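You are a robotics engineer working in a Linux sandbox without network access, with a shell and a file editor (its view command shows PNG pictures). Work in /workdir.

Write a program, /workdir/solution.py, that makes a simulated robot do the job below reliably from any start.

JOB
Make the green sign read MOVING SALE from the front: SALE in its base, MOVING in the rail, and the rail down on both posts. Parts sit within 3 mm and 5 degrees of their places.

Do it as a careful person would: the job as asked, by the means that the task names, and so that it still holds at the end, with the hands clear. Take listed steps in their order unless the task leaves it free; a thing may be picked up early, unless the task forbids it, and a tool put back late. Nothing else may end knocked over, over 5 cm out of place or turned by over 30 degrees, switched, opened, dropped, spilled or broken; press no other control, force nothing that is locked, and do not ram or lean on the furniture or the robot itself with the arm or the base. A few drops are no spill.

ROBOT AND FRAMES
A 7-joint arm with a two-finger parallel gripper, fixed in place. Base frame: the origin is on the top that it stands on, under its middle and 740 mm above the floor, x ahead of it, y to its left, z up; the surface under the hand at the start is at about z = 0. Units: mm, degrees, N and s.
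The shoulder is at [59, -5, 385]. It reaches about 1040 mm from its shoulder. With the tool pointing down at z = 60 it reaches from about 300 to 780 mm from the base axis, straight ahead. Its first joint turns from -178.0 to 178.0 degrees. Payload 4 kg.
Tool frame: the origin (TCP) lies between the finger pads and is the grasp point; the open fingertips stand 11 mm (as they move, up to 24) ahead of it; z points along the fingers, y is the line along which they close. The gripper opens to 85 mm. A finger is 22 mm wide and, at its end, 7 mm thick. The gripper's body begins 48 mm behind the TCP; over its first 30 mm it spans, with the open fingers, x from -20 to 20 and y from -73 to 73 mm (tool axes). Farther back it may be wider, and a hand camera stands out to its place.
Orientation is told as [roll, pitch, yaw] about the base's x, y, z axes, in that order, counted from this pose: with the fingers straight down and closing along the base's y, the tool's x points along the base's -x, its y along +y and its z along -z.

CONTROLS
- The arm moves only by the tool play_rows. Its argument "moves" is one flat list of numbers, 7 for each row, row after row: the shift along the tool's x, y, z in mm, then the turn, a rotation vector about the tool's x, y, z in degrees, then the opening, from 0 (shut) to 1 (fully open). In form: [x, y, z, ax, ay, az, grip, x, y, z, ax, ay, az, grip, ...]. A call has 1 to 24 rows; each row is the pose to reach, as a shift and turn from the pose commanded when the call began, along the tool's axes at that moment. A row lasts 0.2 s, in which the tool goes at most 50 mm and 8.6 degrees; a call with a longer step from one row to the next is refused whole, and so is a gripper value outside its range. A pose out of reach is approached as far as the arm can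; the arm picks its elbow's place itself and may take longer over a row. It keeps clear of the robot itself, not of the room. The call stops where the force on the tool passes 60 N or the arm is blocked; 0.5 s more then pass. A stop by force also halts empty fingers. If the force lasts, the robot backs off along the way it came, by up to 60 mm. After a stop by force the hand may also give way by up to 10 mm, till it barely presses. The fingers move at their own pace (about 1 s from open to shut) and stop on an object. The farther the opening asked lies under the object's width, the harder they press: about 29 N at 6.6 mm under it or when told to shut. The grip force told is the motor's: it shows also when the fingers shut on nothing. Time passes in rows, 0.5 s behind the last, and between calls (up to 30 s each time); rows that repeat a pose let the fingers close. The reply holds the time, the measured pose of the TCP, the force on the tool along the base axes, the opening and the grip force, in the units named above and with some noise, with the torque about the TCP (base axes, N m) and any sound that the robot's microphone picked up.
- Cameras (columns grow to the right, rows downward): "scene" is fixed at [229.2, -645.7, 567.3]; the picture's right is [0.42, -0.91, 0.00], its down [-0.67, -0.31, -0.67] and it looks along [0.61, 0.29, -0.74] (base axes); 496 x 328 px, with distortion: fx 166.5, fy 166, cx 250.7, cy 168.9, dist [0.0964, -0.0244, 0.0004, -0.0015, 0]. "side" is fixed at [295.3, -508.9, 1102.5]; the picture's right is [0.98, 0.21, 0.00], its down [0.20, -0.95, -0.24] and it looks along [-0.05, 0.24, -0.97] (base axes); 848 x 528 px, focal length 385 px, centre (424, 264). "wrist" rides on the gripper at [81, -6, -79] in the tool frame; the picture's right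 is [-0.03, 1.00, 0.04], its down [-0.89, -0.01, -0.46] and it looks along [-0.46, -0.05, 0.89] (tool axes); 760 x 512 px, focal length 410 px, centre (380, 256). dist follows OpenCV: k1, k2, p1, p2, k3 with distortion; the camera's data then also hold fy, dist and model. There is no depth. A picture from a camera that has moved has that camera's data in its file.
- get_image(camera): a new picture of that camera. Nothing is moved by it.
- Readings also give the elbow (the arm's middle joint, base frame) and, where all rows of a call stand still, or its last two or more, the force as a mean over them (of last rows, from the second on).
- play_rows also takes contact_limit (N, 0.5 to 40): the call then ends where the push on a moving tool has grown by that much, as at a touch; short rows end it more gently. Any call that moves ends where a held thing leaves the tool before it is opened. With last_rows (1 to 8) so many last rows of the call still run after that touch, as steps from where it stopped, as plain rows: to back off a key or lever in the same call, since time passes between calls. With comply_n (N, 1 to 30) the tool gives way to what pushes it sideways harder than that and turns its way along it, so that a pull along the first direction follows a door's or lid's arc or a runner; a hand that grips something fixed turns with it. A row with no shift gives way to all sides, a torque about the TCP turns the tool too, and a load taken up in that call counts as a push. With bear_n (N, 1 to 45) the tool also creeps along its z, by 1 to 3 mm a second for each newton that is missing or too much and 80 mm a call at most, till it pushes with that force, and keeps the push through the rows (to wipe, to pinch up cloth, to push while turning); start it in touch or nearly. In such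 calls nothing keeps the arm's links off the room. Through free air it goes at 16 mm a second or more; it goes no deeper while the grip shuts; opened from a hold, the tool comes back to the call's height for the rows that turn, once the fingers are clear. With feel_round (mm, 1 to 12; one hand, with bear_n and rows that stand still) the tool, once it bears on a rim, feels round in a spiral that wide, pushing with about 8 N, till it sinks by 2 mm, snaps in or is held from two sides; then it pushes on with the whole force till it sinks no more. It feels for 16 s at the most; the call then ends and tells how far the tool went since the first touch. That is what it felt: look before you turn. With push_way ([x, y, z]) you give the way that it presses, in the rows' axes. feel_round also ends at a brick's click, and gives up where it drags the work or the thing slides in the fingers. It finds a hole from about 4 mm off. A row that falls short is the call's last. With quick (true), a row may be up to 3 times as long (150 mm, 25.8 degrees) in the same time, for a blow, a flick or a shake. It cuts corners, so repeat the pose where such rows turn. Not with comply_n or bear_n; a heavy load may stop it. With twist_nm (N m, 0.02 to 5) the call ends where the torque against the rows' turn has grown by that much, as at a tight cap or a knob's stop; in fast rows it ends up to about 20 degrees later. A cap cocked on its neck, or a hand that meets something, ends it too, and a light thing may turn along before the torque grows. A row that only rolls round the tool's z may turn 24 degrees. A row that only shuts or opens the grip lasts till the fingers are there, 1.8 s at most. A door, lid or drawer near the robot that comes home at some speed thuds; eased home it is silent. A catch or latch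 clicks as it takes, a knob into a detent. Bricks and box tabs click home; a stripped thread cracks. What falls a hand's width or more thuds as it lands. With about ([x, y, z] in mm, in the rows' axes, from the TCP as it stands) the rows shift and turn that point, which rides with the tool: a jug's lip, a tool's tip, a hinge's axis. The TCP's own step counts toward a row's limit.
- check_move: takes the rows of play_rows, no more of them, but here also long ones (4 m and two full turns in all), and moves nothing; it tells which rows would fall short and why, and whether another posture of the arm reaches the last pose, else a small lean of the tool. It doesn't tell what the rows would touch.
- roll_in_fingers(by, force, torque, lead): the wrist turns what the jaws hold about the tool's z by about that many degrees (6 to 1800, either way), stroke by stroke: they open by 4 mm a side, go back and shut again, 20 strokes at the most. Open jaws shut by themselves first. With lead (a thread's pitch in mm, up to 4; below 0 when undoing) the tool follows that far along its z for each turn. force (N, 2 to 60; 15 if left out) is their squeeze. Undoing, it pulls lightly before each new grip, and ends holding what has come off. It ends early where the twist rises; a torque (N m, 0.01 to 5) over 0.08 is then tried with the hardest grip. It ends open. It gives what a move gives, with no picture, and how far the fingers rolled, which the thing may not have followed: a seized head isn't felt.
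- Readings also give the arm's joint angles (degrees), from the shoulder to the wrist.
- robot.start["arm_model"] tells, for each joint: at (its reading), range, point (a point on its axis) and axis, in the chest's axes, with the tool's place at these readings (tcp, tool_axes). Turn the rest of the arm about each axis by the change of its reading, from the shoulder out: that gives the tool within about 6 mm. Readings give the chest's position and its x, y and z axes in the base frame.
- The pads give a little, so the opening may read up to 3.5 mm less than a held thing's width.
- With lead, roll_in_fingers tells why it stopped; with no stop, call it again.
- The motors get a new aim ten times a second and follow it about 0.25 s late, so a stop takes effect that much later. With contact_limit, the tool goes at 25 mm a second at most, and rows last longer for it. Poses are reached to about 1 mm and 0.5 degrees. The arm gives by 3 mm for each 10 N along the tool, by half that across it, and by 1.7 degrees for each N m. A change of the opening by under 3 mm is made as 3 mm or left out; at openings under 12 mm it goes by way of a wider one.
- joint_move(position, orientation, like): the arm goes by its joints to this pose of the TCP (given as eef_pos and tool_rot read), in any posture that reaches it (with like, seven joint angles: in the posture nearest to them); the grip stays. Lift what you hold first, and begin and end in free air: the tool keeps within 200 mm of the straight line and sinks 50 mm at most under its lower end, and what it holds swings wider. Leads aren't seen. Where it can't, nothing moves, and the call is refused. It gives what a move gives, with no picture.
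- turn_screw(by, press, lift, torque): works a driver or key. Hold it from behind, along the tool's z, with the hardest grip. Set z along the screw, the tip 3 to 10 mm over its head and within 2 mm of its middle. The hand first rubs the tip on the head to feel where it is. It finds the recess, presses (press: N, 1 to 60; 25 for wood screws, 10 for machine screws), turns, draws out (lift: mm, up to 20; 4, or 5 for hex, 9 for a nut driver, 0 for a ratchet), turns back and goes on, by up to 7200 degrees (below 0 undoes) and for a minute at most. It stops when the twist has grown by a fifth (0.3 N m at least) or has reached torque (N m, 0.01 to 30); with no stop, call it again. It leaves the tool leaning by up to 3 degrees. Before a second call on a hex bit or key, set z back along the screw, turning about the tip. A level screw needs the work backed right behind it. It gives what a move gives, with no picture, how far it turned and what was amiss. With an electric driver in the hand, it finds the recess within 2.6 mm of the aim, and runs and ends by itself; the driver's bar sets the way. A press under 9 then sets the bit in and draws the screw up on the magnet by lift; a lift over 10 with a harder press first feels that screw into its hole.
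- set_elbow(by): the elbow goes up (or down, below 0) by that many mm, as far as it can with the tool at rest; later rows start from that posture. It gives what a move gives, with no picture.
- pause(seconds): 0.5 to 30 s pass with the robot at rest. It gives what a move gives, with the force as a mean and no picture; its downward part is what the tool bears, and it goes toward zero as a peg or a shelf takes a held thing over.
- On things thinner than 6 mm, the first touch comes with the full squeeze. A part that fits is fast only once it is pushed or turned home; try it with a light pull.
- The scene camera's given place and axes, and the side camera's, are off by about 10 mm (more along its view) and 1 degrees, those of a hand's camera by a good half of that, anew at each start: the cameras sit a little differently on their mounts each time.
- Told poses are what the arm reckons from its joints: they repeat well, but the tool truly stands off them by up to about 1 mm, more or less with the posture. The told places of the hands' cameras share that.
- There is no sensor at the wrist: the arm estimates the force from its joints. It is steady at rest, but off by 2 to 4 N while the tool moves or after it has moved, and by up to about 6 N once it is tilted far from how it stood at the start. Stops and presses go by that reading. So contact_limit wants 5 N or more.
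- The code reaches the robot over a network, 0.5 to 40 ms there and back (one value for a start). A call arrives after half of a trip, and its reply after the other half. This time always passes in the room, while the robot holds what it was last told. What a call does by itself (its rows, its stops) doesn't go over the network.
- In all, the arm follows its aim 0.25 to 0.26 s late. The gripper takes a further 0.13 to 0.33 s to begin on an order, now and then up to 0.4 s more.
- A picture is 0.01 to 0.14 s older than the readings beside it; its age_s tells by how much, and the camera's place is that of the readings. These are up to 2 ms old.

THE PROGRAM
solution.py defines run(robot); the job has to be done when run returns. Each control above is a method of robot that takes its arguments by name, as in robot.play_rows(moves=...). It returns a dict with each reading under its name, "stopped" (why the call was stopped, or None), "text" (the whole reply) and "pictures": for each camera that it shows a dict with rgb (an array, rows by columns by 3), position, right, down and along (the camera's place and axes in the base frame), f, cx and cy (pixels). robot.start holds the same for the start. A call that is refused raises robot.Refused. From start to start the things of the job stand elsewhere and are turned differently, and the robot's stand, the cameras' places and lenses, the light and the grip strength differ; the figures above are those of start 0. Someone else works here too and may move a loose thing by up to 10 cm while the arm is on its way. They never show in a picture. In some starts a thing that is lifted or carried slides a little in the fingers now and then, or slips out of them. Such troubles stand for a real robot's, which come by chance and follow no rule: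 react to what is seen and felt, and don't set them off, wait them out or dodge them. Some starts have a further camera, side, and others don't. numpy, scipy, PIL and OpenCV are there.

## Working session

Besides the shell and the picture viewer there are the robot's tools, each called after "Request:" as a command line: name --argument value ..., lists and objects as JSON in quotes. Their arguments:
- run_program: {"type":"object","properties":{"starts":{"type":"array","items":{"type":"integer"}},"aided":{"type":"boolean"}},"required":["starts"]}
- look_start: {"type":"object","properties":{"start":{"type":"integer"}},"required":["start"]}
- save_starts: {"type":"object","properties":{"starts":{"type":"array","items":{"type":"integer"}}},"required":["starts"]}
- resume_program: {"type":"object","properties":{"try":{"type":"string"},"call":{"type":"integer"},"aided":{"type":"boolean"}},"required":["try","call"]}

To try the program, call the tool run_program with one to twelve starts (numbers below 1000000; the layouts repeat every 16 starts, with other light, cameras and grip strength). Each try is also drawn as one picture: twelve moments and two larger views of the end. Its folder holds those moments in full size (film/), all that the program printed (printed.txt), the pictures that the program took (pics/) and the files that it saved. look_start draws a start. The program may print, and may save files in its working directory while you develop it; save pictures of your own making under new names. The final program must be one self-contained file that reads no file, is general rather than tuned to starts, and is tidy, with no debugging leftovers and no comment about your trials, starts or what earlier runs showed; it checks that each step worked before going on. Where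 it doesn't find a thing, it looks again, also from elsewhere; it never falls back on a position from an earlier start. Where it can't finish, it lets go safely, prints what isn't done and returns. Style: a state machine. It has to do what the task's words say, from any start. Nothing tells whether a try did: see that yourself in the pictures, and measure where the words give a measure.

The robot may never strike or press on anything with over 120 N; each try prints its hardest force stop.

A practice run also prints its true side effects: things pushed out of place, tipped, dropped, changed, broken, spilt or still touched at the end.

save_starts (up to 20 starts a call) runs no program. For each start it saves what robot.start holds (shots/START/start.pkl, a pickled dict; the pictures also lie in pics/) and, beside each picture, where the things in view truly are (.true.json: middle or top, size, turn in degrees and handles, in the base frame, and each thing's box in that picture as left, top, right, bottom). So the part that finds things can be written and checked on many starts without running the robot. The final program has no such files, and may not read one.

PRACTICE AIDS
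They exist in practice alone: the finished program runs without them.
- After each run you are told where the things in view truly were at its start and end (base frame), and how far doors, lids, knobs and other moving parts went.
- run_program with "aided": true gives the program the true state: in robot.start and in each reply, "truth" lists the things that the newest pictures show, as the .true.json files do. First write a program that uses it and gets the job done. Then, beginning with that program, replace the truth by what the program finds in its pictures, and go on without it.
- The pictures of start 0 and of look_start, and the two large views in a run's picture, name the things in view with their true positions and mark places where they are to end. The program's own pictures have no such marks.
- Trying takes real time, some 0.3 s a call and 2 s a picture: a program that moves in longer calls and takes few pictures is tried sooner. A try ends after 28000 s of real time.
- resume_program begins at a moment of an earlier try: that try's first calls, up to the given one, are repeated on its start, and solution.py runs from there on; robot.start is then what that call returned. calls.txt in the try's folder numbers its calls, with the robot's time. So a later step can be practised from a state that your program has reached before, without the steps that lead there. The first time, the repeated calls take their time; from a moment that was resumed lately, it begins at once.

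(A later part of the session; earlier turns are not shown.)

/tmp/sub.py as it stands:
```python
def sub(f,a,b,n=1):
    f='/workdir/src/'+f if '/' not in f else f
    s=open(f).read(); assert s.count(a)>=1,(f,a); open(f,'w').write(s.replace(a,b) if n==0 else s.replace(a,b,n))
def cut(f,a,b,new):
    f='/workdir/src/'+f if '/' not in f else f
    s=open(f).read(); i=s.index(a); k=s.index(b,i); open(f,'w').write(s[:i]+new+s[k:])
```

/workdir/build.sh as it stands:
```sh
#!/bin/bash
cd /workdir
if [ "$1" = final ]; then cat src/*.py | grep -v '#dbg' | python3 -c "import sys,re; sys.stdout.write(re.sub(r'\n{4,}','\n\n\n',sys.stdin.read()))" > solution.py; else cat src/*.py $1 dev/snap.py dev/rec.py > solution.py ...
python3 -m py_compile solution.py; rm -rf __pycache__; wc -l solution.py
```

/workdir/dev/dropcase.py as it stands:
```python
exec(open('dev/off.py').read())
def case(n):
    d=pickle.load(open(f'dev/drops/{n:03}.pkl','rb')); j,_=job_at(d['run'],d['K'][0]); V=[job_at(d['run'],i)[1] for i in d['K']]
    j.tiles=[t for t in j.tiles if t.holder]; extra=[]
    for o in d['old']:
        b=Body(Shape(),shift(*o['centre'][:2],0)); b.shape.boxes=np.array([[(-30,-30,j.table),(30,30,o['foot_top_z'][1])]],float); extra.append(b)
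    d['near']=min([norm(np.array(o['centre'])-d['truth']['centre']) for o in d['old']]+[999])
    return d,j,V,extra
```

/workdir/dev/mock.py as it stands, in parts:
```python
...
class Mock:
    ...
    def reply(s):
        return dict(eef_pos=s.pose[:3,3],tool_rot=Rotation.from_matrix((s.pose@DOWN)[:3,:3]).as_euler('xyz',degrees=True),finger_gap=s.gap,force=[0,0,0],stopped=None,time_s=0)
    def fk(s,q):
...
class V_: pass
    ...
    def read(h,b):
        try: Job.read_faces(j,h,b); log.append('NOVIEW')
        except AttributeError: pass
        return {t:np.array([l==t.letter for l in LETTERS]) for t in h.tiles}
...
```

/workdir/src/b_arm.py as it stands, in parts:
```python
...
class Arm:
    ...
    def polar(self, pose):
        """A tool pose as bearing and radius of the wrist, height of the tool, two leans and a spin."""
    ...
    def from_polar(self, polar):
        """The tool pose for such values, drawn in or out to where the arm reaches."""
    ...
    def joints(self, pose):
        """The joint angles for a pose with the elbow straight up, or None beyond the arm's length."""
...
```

```bash
cd /workdir && cat src/f_scene.py src/e_search.py
```

```text
# ---------------------------------------------------------------- the workplace

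STAND = np.array([[(-110, -138, 62), (128, 232, 104)], [(-105, -105, 0), (105, 105, 62)],
                  [(5, -55, 100), (115, 55, 450)], [(-110, 120, 100), (-15, 220, 1200)]], float)

# How far a fit may shift (mm) and turn (degrees) a part along its own axes.
ON_TABLE = (15.0, 15.0, 0.6, 0.05, 0.05, 8.0)
IN_PLACE = (2.0, 2.0, 0.4, 0.05, 0.05, 1.5)
IN_FINGERS = (2.0, 2.0, 0.15, 0.3, 0.1, 0.3)
ANY_WAY = (2.0, 2.0, 2.0, 3.0, 3.0, 3.0)


class Tile(Body):
    """A letter tile. It stands in a holder's slot, or has a pose of its own while it is held or lies about.

    An astray tile is not known to be at its pose, and has to be looked for.
    """

    def __init__(self, scale):
        self.letter = self.holder = self.slot = None
        self.backwards = self.astray = False
        super().__init__(tile_shape(), np.eye(4), scale)

    @property
    def pose(self):
        return self.holder.seat(self.slot) @ turn(Z * 180.0 * self.backwards) if self.holder else self.own_pose

    @pose.setter
    def pose(self, pose):
        self.own_pose = pose

    def put(self, holder, slot, backwards=False):
        self.holder, self.slot, self.backwards, self.astray = holder, slot, backwards, False
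        holder.tiles[slot] = self

    def go_astray(self):
        self.own_pose = self.pose
        if self.holder:
            self.holder.tiles[self.slot] = None
        self.holder, self.slot, self.astray = None, None, True


class Workplace:
    """The robot among the parts: what stands where, and how to move and look without touching it."""

    def __init__(self, robot):
        self.arm = Arm(robot)
        self.eye = Eye(self.arm)
        self.stand = Body(Shape(), np.eye(4))
        self.stand.shape.boxes = STAND
        self.base = self.rail = None
        self.racks, self.tiles = [], []
        self.table, self.scale = 0.0, 0.97
        self.load = self.grip = None

    def holders(self):
        return [body for body in (self.base, self.rail, *self.racks) if body]

    def bodies(self, without=None):
        loose = [tile for tile in self.tiles if tile is self.load or not (tile.holder or tile.astray)]
        return [body for body in (self.stand, *self.holders(), *loose) if body is not without]

    def obstacles(self, without=None):
        """The table and all bodies but one, by default the load, as a list of (pose, boxes)."""
        table = np.array([[(-2000, -2000, self.table - 50), (2000, 2000, self.table)]])
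        return [(np.eye(4), table)] + [(body.pose, body.boxes()) for body in self.bodies(without or self.load)]

    def hand(self, pose):
        """The hand and its load at a tool pose, as a list of (pose, boxes)."""
        solids = [(pose, hand_boxes(self.arm.gap))]
        return solids + [(pose @ self.grip, self.load.boxes())] if self.load else solids

    def clear_between(self, start, goal, margin):
        return all(self.arm.strain(pose) < np.inf and clearance(self.hand(pose), self.obstacles()) > margin
                   for pose in between(start, goal, 8))

    def aloft(self, pose):
        """The pose, raised till the hand and its load are well over all parts, and leaning less if the arm needs that."""
        tops = [self.table + PIN_TOP] + [body.pose[2, 3] + body.boxes()[:, 1, 2].max()
                                         for body in self.holders() if body is not self.load]
        for share in (1.0, 0.8, 0.6, 0.3, 0.0):
            polar = self.arm.polar(pose) * [1.0, 1.0, 1.0, share, share, 1.0]
            polar[2] += max(0.0, max(tops) + 35.0 - lowest(self.hand(self.arm.from_polar(polar))))
            spin = self.arm.last_joint(self.arm.from_polar(polar), self.arm.last_joint(pose))
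            raised = self.arm.spun(self.arm.from_polar(polar), np.clip(spin, -168.0, 168.0))
            if self.arm.strain(raised) < np.inf:
                break
        return raised

    def resting(self, part, pose):
        """The pose, lowered or raised till the part touches the table."""
        return shift(z=self.table - lowest([(pose, part.boxes())])) @ pose

    def rail_place(self):
        return self.base.pose @ shift(z=POST_SHOULDER * self.scale)

    def insist(self, arrived):
        if not arrived:
            raise Trouble(f"the arm did not arrive ({self.arm.reading['stopped'] or 'out of reach'})")

    def move(self, goal, **options):
        self.insist(self.arm.line(goal, **options))

    def rise(self):
        if difference(self.arm.aim, self.aloft(self.arm.aim))[0] > 5.0:
            self.move(self.aloft(self.arm.aim))

    def travel(self, goal):
        """Go to a pose: straight if it is near and the way is free, else over all parts."""
        arm = self.arm
        distance, angle = difference(arm.aim, goal)
        same_way = abs(arm.last_joint(goal) - arm.spin) < 60.0
        if not (distance < 160.0 and angle < 30.0 and same_way and self.clear_between(arm.aim, goal, 8.0)):
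            self.rise()
            self.insist(arm.swing(self.aloft(goal)))
        self.move(goal, settle=1)

    def look(self):
        view = self.eye.look()
        if self.load:
            self.load.pose = view.tool @ self.grip
        return view

    def viewpoint(self, points, stations):
        """The easiest tool pose that shows the points from one of the camera places; earlier places are preferred."""
        arm, lens = self.arm, View(self.eye, self.arm.robot.start["pictures"]["wrist"], FULL_GAP)
        bearing, spin_now = heading(points.mean(axis=0) - arm.shoulder), arm.spin
        options = []
        for lean_x, lean_y, spin in grid([-30, -15, 0, 15, 30], np.arange(-60, 31, 15), np.arange(-160, 161, 20)):
            attitude = arm.from_polar([bearing, 0.0, 0.0, lean_x, lean_y, spin])
            for rank, station in enumerate(stations):
                lens.tool = shift(*station - (attitude @ self.eye.mount)[:3, 3]) @ attitude
                off_centre = np.abs(lens.project(points) / lens.centre - 1.0).max()
                if off_centre < 0.93:
                    effort = np.hypot(lean_x, lean_y) / 40.0 + abs(spin - spin_now) / 150.0 + arm.strain(lens.tool)
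                    options.append((0.7 * rank + effort + off_centre, lens.tool))
        for cost, lens.tool in sorted(options, key=first):
            if (cost < np.inf and lens.shows(points, margin=5.0).all()
                    and clearance(self.hand(lens.tool), self.obstacles()) > 25.0):
                return lens.tool
        return None

    def look_at(self, points, stations):
        """A view of the points from one of the camera places, or None if the arm reaches none."""
        pose = self.viewpoint(points, stations)
        if pose is None:
            return None
        self.travel(pose)
        return self.look()

    def overview(self, attempt):
        """Views from high up that cover the table, from other places at each attempt."""
        arm, views, offset = self.arm, [], 16.0 * np.sin(2.0 * attempt)
        side = -1.0 if arm.polar(arm.aim)[0] < 0 else 1.0
        slant = angle_between(self.eye.mount[:3, 2], Z)
        for bearing, pitch in ((72, 7), (24, 7), (-24, 7), (-72, 7), (-48, -17), (48, -17)):
            self.travel(arm.from_polar([side * bearing + offset, 315.0, 480.0, 0.0, -slant - pitch, 0.0]))
            views.append(self.look())
        return views

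    def find_sign(self, views):
        paint, found = PaintMap(views, "green", self.table + 18.0), []
        for shape in (base_shape(), rail_shape()):
            _, x, y, yaw = paint.best_rectangle(shape.size[0] * self.scale, shape.size[1] * self.scale)
            found.append(Body(shape, flat_pose(x, y, self.table, yaw), self.scale))
            paint.erase(found[-1], 15.0)
        return found

    def find_racks(self, views):
        """The racks, each with a tile of unknown letter in every slot."""
        paint, racks = PaintMap(views, "wood", self.table + 14.0), []
        for _ in range(8):
            sizes = {count: paint.best_rectangle(count * RACK_CELL[0] * self.scale, RACK_CELL[1] * self.scale)
                     for count in (2, 3)}
            count = max(sizes, key=lambda count: sizes[count][0] * np.sqrt(count))
            _, x, y, yaw = sizes[count]
            rack = Body(rack_shape(count), flat_pose(x, y, self.table, yaw), self.scale)
            for slot in range(count):
                Tile(self.scale).put(rack, slot)
            paint.erase(rack, 12.0)
            q = fit(rack, views, self.bodies() + racks, ON_TABLE, (14, 8, 4))
            note('  rack', count, q, sizes[count])  #dbg
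            if q > 0.5:
                racks.append(rack)
            if sum(len(rack.tiles) for rack in racks) == len(LETTERS):
                return racks
        raise Trouble("the racks were not found")

    def refit(self, body, views):
        """Correct a body's pose a little, and tell how well it then agrees with the views."""
        before, fits = body.pose, []
        for outline in ((), (8, 4)):
            body.pose = before
            fits.append((fit(body, views, self.bodies(), IN_PLACE, outline), body.pose))
        quality, body.pose = max(fits, key=first)
        note('  refit', body.shape.size[0], '%.2f %.2f' % (fits[0][0], fits[1][0]), (inv(before) @ body.pose)[:3, 3], turn_of(inv(before) @ body.pose))  #dbg
        return quality

    def confirm(self, body, view=None):
        if self.refit(body, [view or self.look()]) < 0.45:
            raise Trouble("a part is no longer where it was")

    def relocate(self, body, views):
        """Find a holder anew: where it was, where the views show its paint or, if it is the rail, on the posts."""
        paint, before = PaintMap(views, body.shape.paint, self.table + 16.0), body.pose
        for other in (self.base, *self.racks):
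            if other is not body:
                paint.erase(other, 10.0)
        _, x, y, yaw = paint.best_rectangle(*np.multiply(body.shape.size[:2], self.scale))
        yaw += 180.0 * (turn(Z * yaw)[:3, 0] @ before[:3, 0] < 0)
        guesses, fits = [self.resting(body, flat_pose(*before[:3, 3], heading(before[:, 0]))), flat_pose(x, y, self.table, yaw)], []
        if body is self.rail:
            pin = (PIN_TOP - POST_SHOULDER) * self.scale
            guesses += [self.rail_place() @ shift(z=(left + right) / 2.0) @ turn(Y * heading([2.0 * POST_X * self.scale, left - right]))
                        for left, right in grid([0.0, pin], [0.0, pin])]
        for body.pose in guesses:
            quality = fit(body, views, self.bodies(), ON_TABLE, (14, 8, 4))
            fits.append((quality - difference(before, body.pose)[0] / 600.0, quality, body.pose))
        _, quality, body.pose = max(fits, key=first)
        note('  relocate', body.shape.size[0], np.array([f[1] for f in fits]), difference(before, body.pose))  #dbg
        if quality < 0.45:
            body.pose = before
            raise Trouble("a part was not found again")

    def look_round(self, spot, radius):
        """Views from four sides of a level, round patch."""
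        ring, views = np.array([turn(Z * angle)[:3, 0] for angle in range(0, 360, 45)]), []
        for angle in heading(spot) + np.arange(45.0, 360.0, 90.0):
            stations = [spot + apply(turn(Z * (angle + aside)), [out, 0.0, 170.0 + 1.3 * radius + up])
                        for out, up in ((120, 0), (80, 0), (40, 40)) for aside in (0, 25, -25)]
            views.append(self.look_at(spot + radius * ring, stations))
        return [view for view in views if view]

    def likely_spots(self, spot):
        """Where to look closely for a tile: at a spot, then at what looks like a tile farther and farther round it."""
        yield spot
        for x, y in ((0, 0), (200, 0), (0, 200), (0, -200), (-200, 0)):
            middle = np.array([spot[0] + x, spot[1] + y, self.table + 15.0])
            search = TileSearch(self.look_round(middle, 100.0), self.bodies(), self.table, self.scale)
            for score, pose in search.candidates(middle, 280.0)[:3]:
                note('  wide', score, pose[:3, 3])  #dbg
                if score > 15.0:
                    yield (pose @ tile_middle(self.scale))[:3, 3]

    def locate(self, tile):
        """Find where and how an astray tile lies."""
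        for spot in self.likely_spots((tile.pose @ tile_middle(self.scale))[:3, 3]):
            views = self.look_round(spot, 50.0)
            for score, pose in TileSearch(views, self.bodies(), self.table, self.scale).candidates(spot, 70.0):
                found = Body(tile.shape, pose, self.scale)
                q = fit(found, views, self.bodies(), ANY_WAY, edges=(3, 2, 2))
                note('  close', len(views), score, q, found.pose[:3, 3], found.pose[2, :3])  #dbg
                if score * q > 24.0:
                    self.record(tile, found.pose, views)
                    return
        raise Trouble(f"the letter {tile.letter} was not found")

    def record(self, tile, pose, views):
        """Take over a tile's found pose: its front is where the ink is, and it may lie level or stand in a slot."""
        def ink(side):
            faces = [face_ink(view, side, self.scale, self.bodies()) for view in views]
            return sum(np.sum((red - 0.04) * seen) for red, seen in faces)

        pose = max((pose, pose @ HALF_TURN), key=ink)
        up, middle = pose[2, :3], tile_middle(self.scale)
        level = pose @ middle @ turn(np.degrees(np.cross(np.round(up), up))) @ inv(middle)
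        if angle_between(np.round(up), up) < 4.0 and difference(level, self.resting(tile, level))[0] < 4.0:
            pose = self.resting(tile, level)
        tile.pose, tile.astray = pose, False
        for holder in self.holders():
            for slot, backwards in itertools.product(range(len(holder.tiles)), (False, True)):
                distance, angle = difference(pose, holder.seat(slot) @ turn(Z * 180.0 * backwards))
                if distance < 3.0 and angle < 5.0 and not holder.tiles[slot]:
                    tile.put(holder, slot, backwards)

    def over_table(self, points):
        """Whether the points lie in the rectangle, square to the sign, that the things on the table span."""
        back = inv(self.base.pose)
        feet = [apply(body.pose, grid(*body.boxes()[0].T)) for body in self.holders()] + [[self.arm.shoulder]]
        feet, points = apply(back, np.concatenate(feet))[:, :2], apply(back, points)[:, :2]
        return bool(np.all((points > feet.min(axis=0)) & (points < feet.max(axis=0))))

    def free_spots(self, part):
        """Bare places of the table, with x pointing away from the robot: roomy, handy and near the part first."""
        spots, obstacles = [], self.obstacles(part)[1:]
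        for bearing, radius in grid(np.arange(-100, 101, 5), np.arange(330, 651, 40)):
            spot = flat_pose(*self.arm.shoulder[:2], self.table, bearing) @ shift(radius)
            room = clearance([(spot, np.zeros((1, 2, 3)))], obstacles)
            if room > 55.0 and self.over_table([spot[:3, 3]]):
                spots.append((abs(radius - 480.0) / 4.0 + difference(spot, part.pose)[0] / 20.0 - min(room, 150.0), spot))
        return [spot for _, spot in sorted(spots, key=first)]


# ---------------------------------------------------------------- finding a loose tile

class TileSearch:
    """Finds a tile, however it lies, in what the known bodies leave unexplained in some views."""

    BORDER = np.delete(grid([-21, 0, 21], [0], [4, 31, 58]), 4, axis=0)
    TENON = grid([-10, 0, 10], [0], [-8])

    def __init__(self, views, bodies, table, scale):
        self.views, self.table, self.scale = views, table, scale
        self.random = np.random.default_rng(0)
        shape = tile_shape()
        shape.add_box(TENON_SIZE, z=-TENON_SIZE[2], spacing=3.0)
        self.edges = shape.edges[2::6]
        self.masks = [self.explain(view, bodies) for view in views]

    def explain(self, view, bodies):
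        """Three masks: where no known edge or upright thing is, where the bare table should be, and what is strange."""
        eye, size = view.pose[:3, 3], view.limits // 2
        rays = view.rays(2.0 * grid(range(size[1]), range(size[0]))[:, ::-1] + 0.5)
        ground = eye + rays * ((self.table - 5.0 - eye[2]) / np.minimum(rays[:, 2], -0.05))[:, None]

        def covered(solids, margin):
            mask = np.any([hidden(eye, ground, pose, boxes + [[-margin], [margin]]) for pose, boxes in solids], axis=0)
            return cv2.resize(mask.reshape(size[1], -1).astype(np.float32), tuple(view.limits.tolist()))

        blocks = [(body.pose, body.boxes()[:1]) for body in bodies if body.tiles]
        rest = [(body.pose, body.boxes()[1:] if body.tiles else body.boxes()) for body in bodies]
        clear = 1.0 - covered(rest + [(view.tool, hand_boxes(view.gap)[:8])], 3.0)
        bare, painted = clear * (1.0 - covered(blocks, 2.0)), clear * covered(blocks, -2.0)
        lines = ramp(norm(blurred(view.edge_field, 1.0)), 0.3, 0.6)
        return bare + painted, bare, bare * lines + 0.3 * painted * view.mask("ivory")

    def suspects(self, spot, radius, count):
        """The points within a radius of a spot round which the views show the most that is strange."""
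        points = grid(*[np.arange(-radius, radius, 6.0)] * 2, [10.0, 25.0, 40.0, 55.0]) + [*spot[:2], self.table]
        total, seen = np.zeros((2, len(points)))
        for view, (usable, _, strange) in zip(self.views, self.masks):
            blur = 24.0 * view.focal / (view.pose[2, 3] - self.table)
            maps = np.dstack([blurred(strange, blur), blurred(strange, 2.5 * blur), blurred(usable, blur)])
            near, far, sight = sample(maps, view.project(points)).T * view.shows(points)
            total, seen = total + np.sqrt(near) - np.sqrt(far), seen + sight
        evidence = total / (seen + 0.7)
        for _ in range(count):
            point = points[np.argmax(evidence)]
            evidence[norm((points - point)[:, :2]) < 35.0] = -1.0
            yield point

    def scores(self, poses, blur):
        """How well the views support each of many poses of the tile. In doubt, a hidden tenon is underneath."""
        points = np.concatenate([self.BORDER, self.TENON]) * self.scale
        points = points @ poses[:, :3, :3].transpose(0, 2, 1) + poses[:, None, :3, 3]
        total = np.minimum(0.0, points[..., 2].min(axis=1) - self.table - 2.0) + 5.0 * np.minimum(0.0, poses[:, 2, 2])
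        for view, (usable, bare, _) in zip(self.views, self.masks):
            if view.shows(points[:50, 0], margin=None).any():
                field = blurred(view.edge_field * usable[..., None], blur) * np.hypot(1.0, blur / 2.0)
                support, seen = view.edge_support(self.edges, self.scale, poses, field)
                border, tenon = np.split(view.project(points), [len(self.BORDER)], axis=1)
                total += (support * seen).sum(axis=1)
                total += 0.7 * sample(usable * (view.mask("ivory") - 1.0), border).sum(axis=1)
                total += 0.7 * sample(bare * (view.mask("wood") - 0.4), tenon).sum(axis=1)
        return total

    def best_near(self, point):
        """Score and pose of the best supported tile round a point: random poses, of which the best breed."""
        turns = Rotation.from_quat(self.random.normal(size=(40000, 4))).as_rotvec(degrees=True)
        middles = many_poses(self.random.normal(point, 11.0, turns.shape), turns)
        to_origin = inv(tile_middle(self.scale))
        for blur, keep in ((4.0, 800), (4.0, 400), (4.0, 200), (2.5, 200), (2.5, 100), (1.5, 60), (1.5, 20), (1.0, 10)):
            best = middles[np.argsort(-self.scores(middles @ to_origin, blur))[:keep]]
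            best = np.concatenate([best, best[:keep // 4] @ DOWN, best[:keep // 8] @ turn(Y * 90.0)])
            steps = self.random.normal(size=(2, 8 * len(best), 3)) * blur
            middles = np.concatenate([best, np.repeat(best, 8, axis=0) @ many_poses(0.6 * steps[0], 1.8 * steps[1])])
        return max(zip(self.scores(middles @ to_origin, 1.0), middles @ to_origin), key=first)

    def candidates(self, spot, radius):
        """Scores and poses of possible tiles at a spot and within a radius of it, the best first."""
        points = [spot, *self.suspects(spot, radius, int(np.sqrt(radius / 7.0)))]
        return sorted(map(self.best_near, points), key=first, reverse=True) if self.views else []
```

```bash
cd /workdir && cat src/d_vision.py src/e_letters.py; cat dev/snap.py dev/rec.py dev/off.py
```

```text
# ---------------------------------------------------------------- seeing

def camera_pose(picture):
    pose = shift(*picture["position"])
    axes = np.column_stack([picture["right"], picture["down"], picture["along"]])
    pose[:3, :3] = Rotation.from_matrix(axes).as_matrix()
    return pose


def sample(image, pixels):
    """The image's values at pixel places of any array shape."""
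    flat = pixels.reshape(len(pixels), -1, 2).astype(np.float32)
    values = [cv2.remap(image, rows, None, cv2.INTER_LINEAR, borderMode=cv2.BORDER_REPLICATE)
              for rows in np.array_split(flat, len(flat) // 30000 + 1)]
    return np.concatenate(values).reshape(pixels.shape[:-1] + image.shape[2:])


def blurred(image, blur):
    return cv2.GaussianBlur(image, (0, 0), blur)


def ramp(values, low, high):
    return np.clip((values - low) / (high - low), 0.0, 1.0)


class Eye:
    """The wrist camera: where it truly sits on the hand, and its colour cast."""

    def __init__(self, arm):
        self.arm = arm
        self.told_mount = inv(arm.pose) @ camera_pose(arm.robot.start["pictures"]["wrist"])
        self.mount = self.told_mount
        self.white = np.ones(3, np.float32)

    def look(self):
        return View(self, self.arm.robot.get_image(camera="wrist")["pictures"]["wrist"], self.arm.gap)


class View:
    """One picture of the wrist camera."""

    def __init__(self, eye, picture, gap):
        self.eye, self.gap = eye, gap
        self.tool = camera_pose(picture) @ inv(eye.told_mount)
        self.focal, self.centre = picture["f"], np.array([picture["cx"], picture["cy"]]) - 0.5
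        self.image = blurred(np.asarray(picture["rgb"], np.float32), 0.7)
        self.limits = np.array(self.image.shape[1::-1])
        self.masks = {}

    @property
    def pose(self):
        return self.tool @ self.eye.mount

    def project(self, points):
        local = apply(inv(self.pose), points)
        return self.centre + self.focal * local[..., :2] / np.maximum(local[..., 2:], 1.0)

    def rays(self, pixels):
        flat = (np.asarray(pixels, float) - self.centre) / self.focal
        return np.concatenate([flat, np.ones_like(flat[..., :1])], axis=-1) @ self.pose[:3, :3].T

    def shows(self, points, bodies=(), margin=3.0):
        """Which points are in the picture and not behind the hand, grown by `margin`, or one of the bodies."""
        pixels, eye = self.project(points), self.pose[:3, 3]
        seen = ((pixels > 4.0) & (pixels < self.limits - 5.0)).all(axis=1)
        solids = [(body.pose, body.boxes()) for body in bodies]
        if margin is not None:
            solids.append((self.tool, hand_boxes(self.gap)[:8] + np.array([[-margin], [margin]])))
        for pose, boxes in solids:
            seen[seen] = ~hidden(eye, points[seen], pose, boxes)
        return seen

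    def mask(self, paint):
        """How well each pixel matches a paint, from 0 to 1."""
        if not self.masks:
            red, green, blue = np.moveaxis(np.log(self.image / self.eye.white + 4.0), 2, 0)
            self.masks = {"green": ramp(green - 0.8 * red - 0.2 * blue, 0.07, 0.19),
                          "wood": ramp(red - blue, 0.18, 0.36) * ramp(red - green, 0.04, 0.14),
                          "red": ramp(red - green, 0.15, 0.7)}
            light = ramp(green - np.percentile(green, 70), -1.0, -0.7)
            self.masks["ivory"] = light * (1.0 - self.masks["green"]) * (1.0 - ramp(red - blue, 0.25, 0.45))
        return self.masks[paint]

    @cached_property
    def edge_field(self):
        """The way that crisp edges run at each pixel, as cosine and sine of twice their angle; faint ones count too."""
        light = np.log(self.image + 25.0)
        slope, crisp = (np.array(np.gradient(image, axis=(0, 1))) for image in (light, light - blurred(light, 4.0)))
        down, right = np.where((slope ** 2).sum(axis=0) < (crisp ** 2).sum(axis=0), slope, crisp)
        xx, yy, xy = (right * right).mean(axis=2), (down * down).mean(axis=2), (right * down).mean(axis=2)
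        grain = 5.0 * np.median(xx + yy) + 0.004 ** 2
        return np.dstack([yy - xx, -2.0 * xy]) * (1.6 / (cv2.dilate(xx + yy, np.ones((5, 5))) + grain))[..., None]

    def edge_support(self, edges, scale, poses, field):
        """For each of many poses of a part and each of its edge points: the picture's support, and how well it is seen."""
        if len(poses) > 1000:
            halves = [self.edge_support(edges, scale, half, field) for half in np.array_split(poses, 2)]
            return np.concatenate(halves, axis=1)
        local = (inv(self.pose) @ poses).astype(np.float32)
        points, along, face, flank = [edges[name].astype(np.float32) @ local[:, :3, :3].transpose(0, 2, 1)
                                      for name in ("point", "along", "face", "flank")]
        points = points * scale + local[:, None, :3, 3]
        flat = points[..., :2] / points[..., 2:]
        pixels = self.centre + self.focal * flat
        run = along[..., :2] - flat * along[..., 2:]
        x, y = np.moveaxis(unit(run), 2, 0)
        field = sample(field, pixels)
        facing = ((points * face).sum(axis=2) < 0) | ((points * flank).sum(axis=2) < 0)
        inside = ((pixels > 2.0) & (pixels < self.limits - 3.0)).all(axis=2)
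        return field[..., 0] * (x * x - y * y) + field[..., 1] * 2.0 * x * y, norm(run) * (facing & inside)


class Trace:
    """The edge points of one body that a view shows, and where the picture has them."""

    def __init__(self, view, body, others, outline, margin=3.0):
        self.view, self.body = view, body
        edges = body.edges()
        points = edges["point"] * body.scale
        sight = unit(apply(inv(body.pose), view.pose[:3, 3]) - points)
        face, flank = (sight * edges["face"]).sum(axis=1), (sight * edges["flank"]).sum(axis=1)
        pixels = self.pixels_of(points)
        along = unit(self.pixels_of(points + edges["along"]) - pixels)
        normal = along[:, ::-1] * [1.0, -1.0]
        outward = edges["flank"] + edges["face"] if outline else np.cross(edges["face"], np.cross(edges["flank"], edges["face"]))
        normal *= np.sign(((self.pixels_of(points + outward) - pixels) * normal).sum(axis=1))[:, None]
        if outline:
            keep = edges["outline"] & ((face > 0) != (flank > 0))
        else:
            foot = self.pixels_of(points - edges["face"] * edges["depth"][:, None])
            width = np.abs(((foot - pixels) * normal).sum(axis=1))
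            keep = edges["sharp"] & (face > 0.05) & ~((flank > 0) & (width > 0.5) & (width < 4.0))
        keep[keep] = view.shows(apply(body.pose, (points + 2.0 * edges["face"])[keep]), {body, *others}, margin)
        self.edges, self.pixels, self.along, self.normal = edges[keep], pixels[keep], along[keep], normal[keep]
        self.found = self.pixels
        self.valid = np.zeros(len(self.pixels), bool)

    def pixels_of(self, points):
        return self.view.project(apply(self.body.pose, points))

    def profiles(self, image, reach):
        across, beside = np.arange(-reach, reach + 1.0), np.array([-1.5, 0.0, 1.5])
        pixels = (self.pixels[:, None, None] + self.normal[:, None, None] * across[:, None, None]
                  + self.along[:, None, None] * beside[:, None])
        return sample(image, pixels).mean(axis=2)

    def take_peaks(self, strength, least):
        reach = strength.shape[1] // 2
        left, middle, right = strength[:, :-2], strength[:, 1:-1], strength[:, 2:]
        offsets = np.arange(1.0 - reach, reach)
        peaks = middle * (middle >= left) * (middle > right) * (middle > least)
        best = np.arange(len(peaks)), np.argmax(peaks * np.exp(-(offsets / reach) ** 2), axis=1)
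        bend = np.minimum(left[best] + right[best] - 2.0 * middle[best], -1e-6)
        offset = offsets[best[1]] + np.clip(0.5 * (left[best] - right[best]) / bend, -0.5, 0.5)
        self.found, self.valid = self.pixels + self.normal * offset[:, None], peaks[best] > 0

    def find_outline(self, reach):
        """Look for the end of the body's paint within `reach` pixels."""
        if len(self.pixels):
            paint = self.profiles(self.view.mask(self.body.shape.paint), reach + 3)
            self.take_peaks((paint[:, :-4] + paint[:, 1:-3] - paint[:, 3:-1] - paint[:, 4:]) / 2.0, 0.4)
        return self

    def find_edges(self, reach):
        """Look for a step in brightness or colour within `reach` pixels."""
        if len(self.pixels):
            colours = self.profiles(self.view.image, reach + 2)
            steps = (colours[:, 2:] - colours[:, :-2]) / 2.0
            contrast = self.edges["contrast"][:, None]
            self.take_peaks(np.where(contrast == 0, norm(steps) / np.sqrt(3.0), steps.mean(axis=2) * contrast), 2.0)
        return self

    def errors(self):
        pixels = self.pixels_of(self.edges["point"] * self.body.scale)
        return ((pixels - self.found) * self.normal).sum(axis=1)[self.valid]


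def adjust(place, values, spreads, traces, tolerance):
    """Robust least squares: the values, each near zero by its spread, with which `place` best fits the traces."""
    spreads = np.asarray(spreads, float)

    def errors(trial):
        place(trial)
        return np.concatenate([trace.errors() for trace in traces])

    now = errors(values)
    slopes = np.column_stack([(errors(values + 0.01 * step) - now) / 0.01 for step in np.eye(len(values))])
    change = np.zeros(len(values))
    for loosen in (4.0, 2.0, 1.0, 1.0, 1.0):
        weights = 0.3 / (1.0 + ((now + slopes @ change) / (tolerance * loosen)) ** 2) ** 2
        weighted = slopes.T * weights
        change = -np.linalg.solve(weighted @ slopes + np.diag(spreads ** -2), weighted @ now + values / spreads ** 2)
    place(values + change)
    return values + change


def agreement(traces, tolerance):
    """The share of the edge points in view that were found where they belong."""
    good = sum(np.count_nonzero(np.abs(trace.errors()) < tolerance) for trace in traces)
    return good / max(25, sum(len(trace.pixels) for trace in traces))


def nudged(pose, values):
    return pose @ shift(*values[:3]) @ turn(values[3:6])


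def find_fingers(views):
    """Shift the camera's mount till the open fingers' edges lie where the pictures have them."""
    view = views[0]
    light = np.log(np.max([each.image.mean(axis=2) for each in views], axis=0) + 10.0)
    for step, span in ((1.8, 27.0), (0.4, 2.4)):
        trace = Trace(view, Body(finger_shape(view.gap), view.tool), (), False, None)
        local = apply(inv(view.eye.mount), trace.edges["point"])
        offsets = grid(*[np.arange(-span, span + 0.1, step)] * 3)
        moved = (local - offsets[:, None]).astype(np.float32)
        pixels = view.centre + view.focal * moved[..., :2] / moved[..., 2:]
        smooth, across = blurred(light, 2.0 * step), trace.normal * 3.0 * step
        score = (sample(smooth, pixels + across) - sample(smooth, pixels - across)) @ trace.edges["contrast"]
        view.eye.mount = view.eye.mount @ shift(*offsets[np.argmax(score)])


def find_white(views):
    """Take the colour cast from the lighter half of what the views show, which is mostly the table."""
    colours = np.concatenate([view.image[::6, ::6].reshape(-1, 3) for view in views])
    colours = colours[colours.max(axis=1) < 250.0]
    white = np.median(colours[colours.sum(axis=1) > np.median(colours.sum(axis=1))], axis=0)
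    views[0].eye.white = white / white.mean()


class PaintMap:
    """Where the views show one paint, as a map of a level plane."""

    CELL = 4.0
    XS, YS = np.arange(-350.0, 1100.0, CELL), np.arange(-1000.0, 1000.0, CELL)

    def __init__(self, views, paint, height):
        self.points = grid(self.XS, self.YS, [height])
        total, count = np.zeros((2, len(self.points)), np.float32)
        for view in views:
            seen = view.shows(self.points)
            pixels = view.project(self.points).reshape(len(self.XS), -1, 2)
            total += seen * sample(view.mask(paint), pixels).ravel()
            count += seen
        self.evidence = (total + 0.03) / (count + 0.1)

    def best_rectangle(self, length, width):
        """Score, x, y and yaw of the best place for a painted rectangle with bare surroundings."""
        cells = int((length / 2.0 + 30.0) / self.CELL)
        offsets = grid(*[np.arange(-cells, cells + 1) * self.CELL] * 2, [0.0])
        evidence, found = self.evidence.reshape(len(self.XS), -1), []
        for yaw in np.arange(0.0, 180.0, 3.0):
            outside = (np.abs(apply(turn(-Z * yaw), offsets)[:, :2]) - [length / 2.0, width / 2.0]).max(axis=1)
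            inside, ring = outside < 2.0, (outside > 12.0) & (outside < 24.0)
            kernel = inside / inside.sum() - ring / ring.sum()
            scores = cv2.filter2D(evidence, -1, kernel.reshape(2 * cells + 1, -1)).ravel()
            found.append((scores.max(), *self.points[scores.argmax(), :2], yaw))
        return max(found)

    def erase(self, body, margin):
        half = np.array(body.shape.size[:2]) * body.scale / 2.0 + margin
        self.evidence[(np.abs(apply(inv(body.pose), self.points)[:, :2]) < half).all(axis=1)] = 0.0


def fit(body, views, others, spreads, outline=(), edges=(4, 3, 2), margin=3.0):
    """Move a body to where the views show it, and tell how well it then agrees with them.

    `spreads` say how far it may shift and turn along its own axes; `outline` and `edges` are the
    reaches in pixels of the coarse rounds, by its paint, and of the fine ones.
    """
    start, values = body.pose, np.zeros(6)

    def place(trial):
        body.pose = nudged(start, trial)

    for reach in outline:
        traces = [Trace(view, body, others, True, margin).find_outline(reach) for view in views]
        values = adjust(place, values, spreads, traces, reach / 3.0)
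    for reach in edges:
        traces = [Trace(view, body, others, False, margin).find_edges(reach) for view in views]
        values = adjust(place, values, spreads, traces, reach / 3.0)
    return agreement(traces, 1.3)


def calibrate(views, bodies, others):
    """Fit the camera's mount, the parts' scale, the table's height and the bodies' places together."""
    eye, starts, scale = views[0].eye, [body.pose for body in bodies], bodies[0].scale
    so_far = inv(eye.told_mount) @ eye.mount
    values = np.concatenate([so_far[:3, 3], turn_of(so_far), np.zeros(2 + 3 * len(bodies))])
    spreads = [6.0] * 3 + [0.6] * 3 + [5.0, 8.0] + [15.0, 15.0, 4.0] * len(bodies)
    pads = finger_shape(FULL_GAP)

    def place(trial):
        eye.mount = nudged(eye.told_mount, trial)
        for body, start, (x, y, yaw) in zip(bodies, starts, trial[8:].reshape(-1, 3)):
            body.scale, body.pose = scale + trial[6] / 100.0, start @ flat_pose(x, y, trial[7], yaw)

    for reach, outline in ((24, True), (14, True), (8, True), (5, True), (4, False), (3, False), (2, False)):
        traces = [Trace(view, body, others, outline) for view in views for body in bodies]
        traces = [trace.find_outline(reach) if outline else trace.find_edges(reach) for trace in traces]
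        fingers = [Trace(view, Body(pads, view.tool), (), False, None).find_edges(min(reach, 4)) for view in views]
        values = adjust(place, values, spreads, traces + fingers, reach / 3.0)
    return min(agreement(traces, 1.3), agreement(fingers, 1.3))


def face_patch(view, pose, xs, zs, others):
    """Pixel places of a grid on the x-z plane of a pose, and which of them are in sight."""
    points = apply(pose, grid(zs, [0.0], xs)[:, ::-1])
    seen = view.shows(points - 1.5 * pose[:3, 1], others) & (unit(view.pose[:3, 3] - points) @ pose[:3, 1] < -0.15)
    return view.project(points).reshape(len(zs), -1, 2), seen.reshape(len(zs), -1)


# ---------------------------------------------------------------- letters

BASE_WORD, RAIL_WORD = "SALE", "MOVING"
LETTERS = BASE_WORD + RAIL_WORD
TYPEFACE = {
    RAIL_WORD: """
        ............. ............. ............. .....+++..... ............. .............
        ............. ............. +##.......##+ .....###..... ..++......++. .....+++.....
        .+++.....+++. ...+#####+... .##+.....+##. .....###..... .+###....+##. ..+######+...
        .###....+###. ..####+####.. .###.....###. .....###..... .+###+...+##. .+###+++###..
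        .###+...####. .+##.....##+. .+##.....##+. .....###..... .+####...+##. .###.....##..
        .####...#+##. .##+.....+##. ..##+...+##.. .....###..... .+#+##+..+##. .##..........
        .##+#..+#+##. +##.......##. ..###...###.. .....###..... .+#++##..+##. .##..........
        .##.#+.##.##. +##.......##. ..+##...##+.. .....###..... .+#+.##+.+##. .##....+++++.
        .##.##.#+.##. +##.......##. ...##+.+##... .....###..... .+#+..##.+##. .##....#####.
        .##.+#+#..##. .##......+##. ...+##.+##... .....###..... .+#+..+##+##. .##+.....+##.
        .##.+###..##. .##+.....##+. ...+##.##+... .....###..... .+#+...##+##. .+##.....+##.
        .##..##+..##. .+##+..+###.. ....##+##.... .....###..... .+#+...+####. ..+##++++##+.
        .#+..+#...#+. ..+######+... ....+###+.... .....###..... .+#+....####. ...+######+..
        ............. ....++++..... .....###..... .....###..... .+#+.....##+. .............
        ............. ............. ......+...... .....+#+..... ............. .............""",
    BASE_WORD: """
        ............. ............. ..++......... .............
        ...+#####+... .....+++..... .+##+........ .+##########.
        ..#########.. ....+###+.... .+##+........ .##########+.
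        .###....+##+. ....####+.... .+##+........ .###.........
        .###.....+... ....##.##.... .+##+........ .###.........
        .###+........ ...+#+.##+... .+##+........ .###.........
        .+####++..... ...##+.+##... .+##+........ .###+++++++..
        ..+#######+.. ..+##...##... .+##+........ .##########..
        .....++####+. ..+##...##+.. .+##+........ .###+++++++..
        .........###. ..#########.. .+##+........ .###.........
        .........+##. .+##+++++##.. .+##+........ .###.........
        .##+.....+##. .###.....##+. .+##+........ .###.........
        .###+++++##+. .##+.....+##. .+##+........ .###++++####.
        ..+#######+.. .##.......##. .+##########. .###########.
        ....+++++.... ............. .+##########. .++++++......""",
}


def face_ink(view, pose, scale, others):
    """The red on the front face of a tile at a pose, in 1 mm cells, and which cells are in sight."""
    face = pose @ shift(y=-TILE_SIZE[1] / 2.0 * scale)
    pixels, seen = face_patch(view, face, np.arange(-24.0, 25.0) * scale, np.arange(58.0, 3.0, -1.0) * scale, others)
    return sample(view.mask("red"), pixels), seen


def glyph(letter):
    """A letter's ink in 1 mm cells; a character of TYPEFACE stands for 3 x 3 mm."""
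    word = next(word for word in TYPEFACE if letter in word)
    rows = TYPEFACE[word].split()[word.index(letter)::len(word)]
    cells = np.array([[".+#".index(mark) / 2.0 for mark in row] for row in rows], np.float32)
    return cv2.resize(np.pad(cells, 1), None, fx=3, fy=3)


def likeness(ink):
    """The correlation of a face's ink with each of LETTERS."""
    ink = blurred(np.pad(ink.astype(np.float32), 3), 1.0)
    return np.array([cv2.matchTemplate(ink, glyph(letter), cv2.TM_CCOEFF_NORMED).max() for letter in LETTERS])


def printed_share(view, pose, scale, others):
    """How much of the front face of a sign base at a pose is covered by light print."""
    face = pose @ shift(y=-BASE_SIZE[1] / 2.0 * scale)
    pixels, seen = face_patch(view, face, np.arange(-90.0, 91.0) * scale, np.arange(7.0, 24.0) * scale, others)
    light = sample(view.image, pixels).mean(axis=2)[seen]
    return np.mean(light > 1.5 * np.percentile(light, 25)) if len(light) > 600 else np.nan


def _snap(job):
    H=job.holders() if job.base else []
    H=[job.base,job.rail,*job.racks] if job.base else []
    return dict(mount=job.eye.mount.copy(),white=job.eye.white.copy(),table=job.table,scale=job.scale,
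        holders=[(len(h.tiles),h.pose.copy()) for h in H],
        tiles=[(t.letter,H.index(t.holder) if t.holder else None,t.slot,t.backwards,t.pose.copy(),t.astray) for t in job.tiles or [t for r in job.racks for t in r.tiles if t]],
        load=None if job.load is None else ('rail' if job.load is job.rail else job.tiles.index(job.load)),
        grip=None if job.grip is None else job.grip.copy(),grasp=tuple(job.grasp) if getattr(job,'grasp',None) else None,
        target=(H.index(job.target[0]),job.target[1]) if getattr(job,'target',None) else None,
        tile=job.tiles.index(job.tile) if getattr(job,'tile',None) in job.tiles else None,
        reading={k:v for k,v in job.arm.reading.items() if k!='pictures'},opening=job.arm.opening,
        caller=[f.name for f in __import__('traceback').extract_stack()[-7:-2]])


# ---- development recorder
import pickle as _pickle, time as _time, traceback as _tb
np.set_printoptions(precision=2, suppress=True, linewidth=170)
_REC=[]
class _Rec:
    def __init__(s, robot):
        s._r=robot; s.start=robot.start; s.Refused=robot.Refused; s._log=[('start',{},s._pack(robot.start))]
    def _pack(s,r):
        r=dict(r); r['pictures']={c:{**p,'rgb':None} for c,p in r.get('pictures',{}).items()}; return r
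    def __getattr__(s,name):
        def call(**kw):
            try: r=getattr(s._r,name)(**kw)
            except s.Refused as e:
                s._log.append((name,kw,str(e))); note('      >> REFUSED',name,e); raise
            s._log.append((name,kw,s._pack(r)))
            x=[l for l in r['text'].split('\n') if not l.startswith(_KNOWN)]
            x=[l for l in x if "changed by as much" not in l]
            if x: note('      >>',' | '.join(x)[:200])
            return r
        return call
_run=run
def run(robot):
    r=_Rec(robot); _REC.append(r); t=_time.time()
    try: _run(r)
    finally:
        _pickle.dump(r._log,open('log.pkl','wb')); _pickle.dump(_SNAPS,open('snaps.pkl','wb')); print('real %.0f s cpu %.0f s'%(_time.time()-t,_time.process_time()))
_KNOWN=('time_s','eef_pos','tool_rot','force','mean force','wrist_torque','finger_gap','grip_force','joint angles','elbow','joints allow','chest ','taken')
_out=open('notes.txt','w')
def note(*a):
    print(len(_REC[0]._log)-1,*[round(float(x),3) if isinstance(x,(float,np.floating)) else x for x in a],file=_out,flush=True)
_SNAPS={}
_look0=Workplace.look
def _look(self):
    v=_look0(self); _SNAPS[len(_REC[0]._log)-1]=_snap(self); return v
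Workplace.look=_look
"""offline helpers"""
import pickle,glob,json,sys,os,time
for _f in sorted(glob.glob('/workdir/src/*.py')): exec(compile(open(_f).read(),_f,'exec'))
np.set_printoptions(precision=2, suppress=True, linewidth=170)
def load(run):
    L=pickle.load(open(f'{run}/log.pkl','rb')); files={c:sorted(glob.glob(f'{run}/pics/*_{c}.png'),key=lambda f:int(os.path.basename(f).split('_')[0])) for c in('wrist','scene','side')}
    for n,kw,r in L:
        if isinstance(r,dict):
            for c,p in r['pictures'].items():
                if p.get('png') is not None: p['rgb']=cv2.imdecode(p['png'],1)[:,:,::-1]
                elif files[c]: p['file']=files[c].pop(0); p['rgb']=cv2.imread(p['file'])[:,:,::-1]
    return L
def views_of(run):
    L=load(run)
    class R: start=L[0][2]
    arm=Arm(R); eye=Eye(arm); V=[]; gap=85; T={}
    for n,kw,r in L:
        if not isinstance(r,dict): continue
        gap=r.get('finger_gap',gap)
        if n=='get_image' and 'wrist' in r['pictures']:
            V.append(View(eye,r['pictures']['wrist'],gap)); V[-1].truth=r.get('truth')
        if len(V)<=8:
            for t in r.get('truth',[]): T[(t['name'],round(t['centre'][0]/5),round(t['centre'][1]/5))]=t
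    return eye,V,list(T.values())
def draw(view,traces,k=1,img=None):
    im=cv2.resize(np.clip(view.image[:,:,::-1],0,255).astype(np.uint8),None,fx=k,fy=k,interpolation=cv2.INTER_CUBIC) if img is None else img
    for t in traces:
        if t.view is not view: continue
        px=t.pixels_of(t.edges['point']*t.body.scale); e=np.abs(((px-t.found)*t.normal).sum(1))
        for p,v,ee in zip(px,t.valid,e):
            cv2.circle(im,tuple(int(round(((c+.5)*k-.5)*8)) for c in p),7,(0,255,255) if v and ee<1 else (0,0,255),-1,cv2.LINE_AA,3)
    return im
def mont(ims,n,out='/workdir/m.png',sc=1):
    ims=[cv2.resize(i,None,fx=sc,fy=sc,interpolation=cv2.INTER_AREA) for i in ims]
    while len(ims)%n: ims.append(ims[0]*0)
    cv2.imwrite(out,np.vstack([np.hstack(ims[i:i+n]) for i in range(0,len(ims),n)]))
_cache={}
def run_data(run):
    if run not in _cache:
        _cache.clear(); _cache[run]=load(run),pickle.load(open(run+'/snaps.pkl','rb'))
    return _cache[run]
def job_at(run,i):
    L,S=run_data(run); s=S[i]
    class R: start=L[0][2]
    j=Job(R); j.eye.mount=s['mount']; j.eye.white=s['white']; j.table=s['table']; j.scale=s['scale']
    H=[Body({4:base_shape,6:rail_shape}.get(n,lambda:rack_shape(n))(),p,j.scale) for n,p in s['holders']]
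    if H: j.base,j.rail,*j.racks=H
    for letter,h,slot,back,pose,*more in s['tiles']:
        t=Tile(j.scale); t.letter=letter; t.pose=pose; j.tiles.append(t); t.astray=bool(more and more[0])
        if h is not None: t.put(H[h],slot,back)
    j.load=None if s['load'] is None else j.rail if s['load']=='rail' else j.tiles[s['load']]
    j.grip=s['grip']; j.grasp=s['grasp'] and Grasp(*s['grasp'][:3])
    if s['target']: j.target=(H[s['target'][0]],s['target'][1])
    if s['tile'] is not None: j.tile=j.tiles[s['tile']]
    j.arm.reading=s['reading']; j.arm.aim=j.arm.pose; j.arm.opening=s['opening']
    v=View(j.eye,L[i][2]['pictures']['wrist'],j.arm.gap); v.truth=L[i][2].get('truth')
    return j,v
def plan_map(j,extra=(),k=0.45):
    im=np.full((int(1500*k),int(1150*k),3),255,np.uint8)
    P=lambda p:np.round(np.stack([(p[...,0]+150)*k,(750-p[...,1])*k],-1)).astype(np.int32)
    cv2.circle(im,tuple(P(j.arm.shoulder).tolist()),int(260*k),(200,200,200))
    for (pose,boxes),c in [(o,(0,0,0)) for o in j.obstacles(j)[1:]]+[(e,(0,0,255)) for e in extra]:
        for b in boxes: cv2.polylines(im,[cv2.convexHull(P(apply(pose,grid(*b.T))))],True,c)
    return im
```

```bash
cd /workdir && python3 - <<'E'
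exec(open('/tmp/sub.py').read())
sub('/workdir/dev/mock.py',"stopped=None,time_s=0)","stopped=None,time_s=0,**{'joint angles':s.j.arm.joints(s.j.arm.from_polar(s.j.arm.polar(s.pose)))})")
E
time python3 dev/mock.py $(cat dev/layouts.txt) 2>&1 | tail -40
```

```text
The sign reads MOVING SALE.
016_start32 S1 A0 L3 E1 M1 O4 V0 I2 N0 G0 {}
The sign reads MOVING SALE.
016_start35 S0 A0 L1 E4 SHIFT M0 O0 PARK V4 v4 V0 I1 N1 G2 {('SHIFT_RAIL', 'rows', 'hand'): 0}
The sign reads MOVING SALE.
/016_start1 S0 A0 L0 E2 SHIFT M0 O0 PARK V3 v4 V0 I1 N1 G2 {('SHIFT_RAIL', 'rows', 'hand'): -2}
The sign reads MOVING SALE.
/016_start4 S1 A0 L4 E0 SHIFT M2 PARK O1 v4 O1 V1 I2 N0 G0 {('SHIFT_RAIL', 'rows', 'hand'): 0}
The sign reads MOVING SALE.
016_start34 S0 A0 L0 E2 SHIFT M0 O1 V2 I1 N1 G2 {('SHIFT_RAIL', 'rows', 'hand'): 0}
The sign reads MOVING SALE.
014_start22 S0 A0 L0 E1 SHIFT M1 O1 V3 I1 N1 G2 {('SHIFT_RAIL', 'rows', 'hand'): -2}
The sign reads MOVING SALE.
016_start37 S0 A1 L0 E3 M0 O0 V4 I0 N1 G2 {}
The sign reads MOVING SALE.
015_start23 S0 A0 L0 E2 SHIFT M1 O0 V3 I1 N1 G3 {('SHIFT_RAIL', 'rows', 'hand'): 0}
The sign reads MOVING SALE.
/014_start9 S0 A1 L2 E2 SHIFT M0 O0 V2 I1 N1 G2 {('SHIFT_RAIL', 'rows', 'hand'): 0}
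The sign reads MOVING SALE.
015_start24 S0 A0 L0 E3 M1 O1 V5 I0 N1 G2 {}
The sign reads MOVING SALE.
014_start12 S1 A0 L2 E0 M2 O2 V1 I3 N0 G0 {}
The sign reads MOVING SALE.
016_start10 S1 A0 PARK L6 v4 L0 E0 SHIFT M3 PARK O4 v4 O1 V1 PARK I2 v4 I0 N0 G0 {('SHIFT_RAIL', 'rows', 'hand'): 0}
The sign reads MOVING SALE.
014_start11 S0 A1 L1 E3 SHIFT M0 O0 V4 I0 N0 G2 {('SHIFT_RAIL', 'rows', 'hand'): 0}
The sign reads MOVING SALE.
016_start13 S1 A0 L0 E4 SHIFT M0 O1 PARK V4 v4 V0 I1 N1 PARK G1 v4 G2 {('SHIFT_RAIL', 'rows', 'hand'): 0}
The sign reads MOVING SALE.
016_start30 S0 A1 L1 E5 SHIFT M0 O1 V3 I0 N1 G2 {('SHIFT_RAIL', 'rows', 'hand'): 0}
The sign reads MOVING SALE.
016_start15 S0 A0 L0 E2 SHIFT M1 O0 V3 I1 N1 PARK G1 v4 G2 {('SHIFT_RAIL', 'rows', 'hand'): 0}
The sign reads MOVING SALE.
015_start26 S1 A0 PARK L6 v4 L0 E0 SHIFT M3 PARK O4 v4 O1 V1 PARK I2 v4 I0 N0 G0 {('SHIFT_RAIL', 'rows', 'hand'): 0}
The sign reads MOVING SALE.
015_start17 S0 A0 L0 E2 SHIFT M0 O0 PARK V3 v4 V0 I1 N1 G2 {('SHIFT_RAIL', 'rows', 'hand'): 0}
real	0m52.890s
user	1m27.602s
sys	0m1.654s
```

```bash
cd /workdir && time python3 dev/mock.py drops 2>&1 | grep -v "^The sign" | cut -c1-170 | tail -60; ./build.sh
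```

```text
10 PARK S6 v4 the letter S is out of reach {('PARK_TILE', 'rows', 'hand'): -1}
18 PARK M10 v4 M0 {}
13 PARK S12 v4 S0 {}
14 PARK M7 v4 M0 {}
20 PARK M11 v4 PARK M5 v4 M0 {}
21 PARK M0 v4 PARK M5 v4 M0 {}
25 PARK M6 v4 PARK M5 v4 M0 {}
27 PARK M9 v4 M0 {}
FETCH_TILE: the letter M is out of reach
22 PARK M5 v4 the letter M is out of reach {('PARK_TILE', 'rows', 'hand'): 0}
28 PARK M8 v4 M0 {}
FETCH_TILE: the letter E is out of reach
29 PARK E8 v4 the letter E is out of reach {('PARK_TILE', 'rows', 'hand'): -2}
FETCH_TILE: the letter M is out of reach
23 PARK M6 v4 the letter M is out of reach {('PARK_TILE', 'rows', 'hand'): 0}
24 M1 {}
30 PARK E10 v4 E0 {}
34 PARK E10 v4 E0 {}
35 M0 {}
FETCH_TILE: the letter E is out of reach
31 PARK E7 v4 the letter E is out of reach {('PARK_TILE', 'rows', 'hand'): 0}
FETCH_TILE: the letter M is out of reach
36 PARK M13 v4 the letter M is out of reach {('PARK_TILE', 'rows', 'hand'): 0}
32 PARK E16 v4 E0 {('FETCH_TILE', 'jm', 'hand'): -1, ('PARK_TILE', 'jm', 'load'): 2, ('PARK_TILE', 'jm', 'hand'): -2}
FETCH_TILE: the letter M is out of reach
38 PARK M6 v4 the letter M is out of reach {('PARK_TILE', 'rows', 'hand'): 0}
33 PARK E4 v4 PARK E5 v4 PARK E5 v4 E0 {('PARK_TILE', 'rows', 'hand'): -1}
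39 PARK S5 v4 S0 {}
FETCH_TILE: the letter S is out of reach
43 PARK S6 v4 the letter S is out of reach {('PARK_TILE', 'rows', 'hand'): 0}
44 S1 {}
FETCH_TILE: the letter S is out of reach
40 PARK S6 v4 the letter S is out of reach {('PARK_TILE', 'rows', 'hand'): 0}
FETCH_TILE: the letter S is out of reach
41 PARK S6 v4 the letter S is out of reach {('PARK_TILE', 'rows', 'hand'): 0}
FETCH_TILE: the letter M is out of reach
46 PARK M7 v4 the letter M is out of reach {('PARK_TILE', 'rows', 'hand'): 0}
47 M0 {}
42 PARK S10 v4 S0 {}
48 PARK M1 v4 PARK M5 v4 M0 {}
FETCH_TILE: the letter S is out of reach
53 PARK S8 v4 the letter S is out of reach {('PARK_TILE', 'rows', 'hand'): -1}
49 PARK M9 v4 PARK M5 v4 M0 {}
55 PARK S6 v4 S0 {}
FETCH_TILE: the letter M is out of reach
50 PARK M8 v4 the letter M is out of reach {('PARK_TILE', 'rows', 'hand'): 0}
56 PARK S5 v4 PARK S5 v4 S0 {}
57 S0 {}
52 PARK S10 v4 S0 {}
FETCH_TILE: the letter M is out of reach
63 PARK M11 v4 the letter M is out of reach {('PARK_TILE', 'rows', 'hand'): 0}
FETCH_TILE: the letter M is out of reach
59 PARK M5 v4 the letter M is out of reach {('PARK_TILE', 'rows', 'hand'): 0}
60 PARK M10 v4 M0 {}
FETCH_TILE: the letter M is out of reach
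61 the letter M is out of reach {}
FETCH_TILE: the letter M is out of reach
64 PARK M5 v4 the letter M is out of reach {('PARK_TILE', 'rows', 'hand'): 0}
FETCH_TILE: the letter M is out of reach
62 PARK M11 v4 the letter M is out of reach {('PARK_TILE', 'rows', 'hand'): -1}
1722 solution.py
real	2m3.509s
user	3m59.839s
sys	0m1.200s
```

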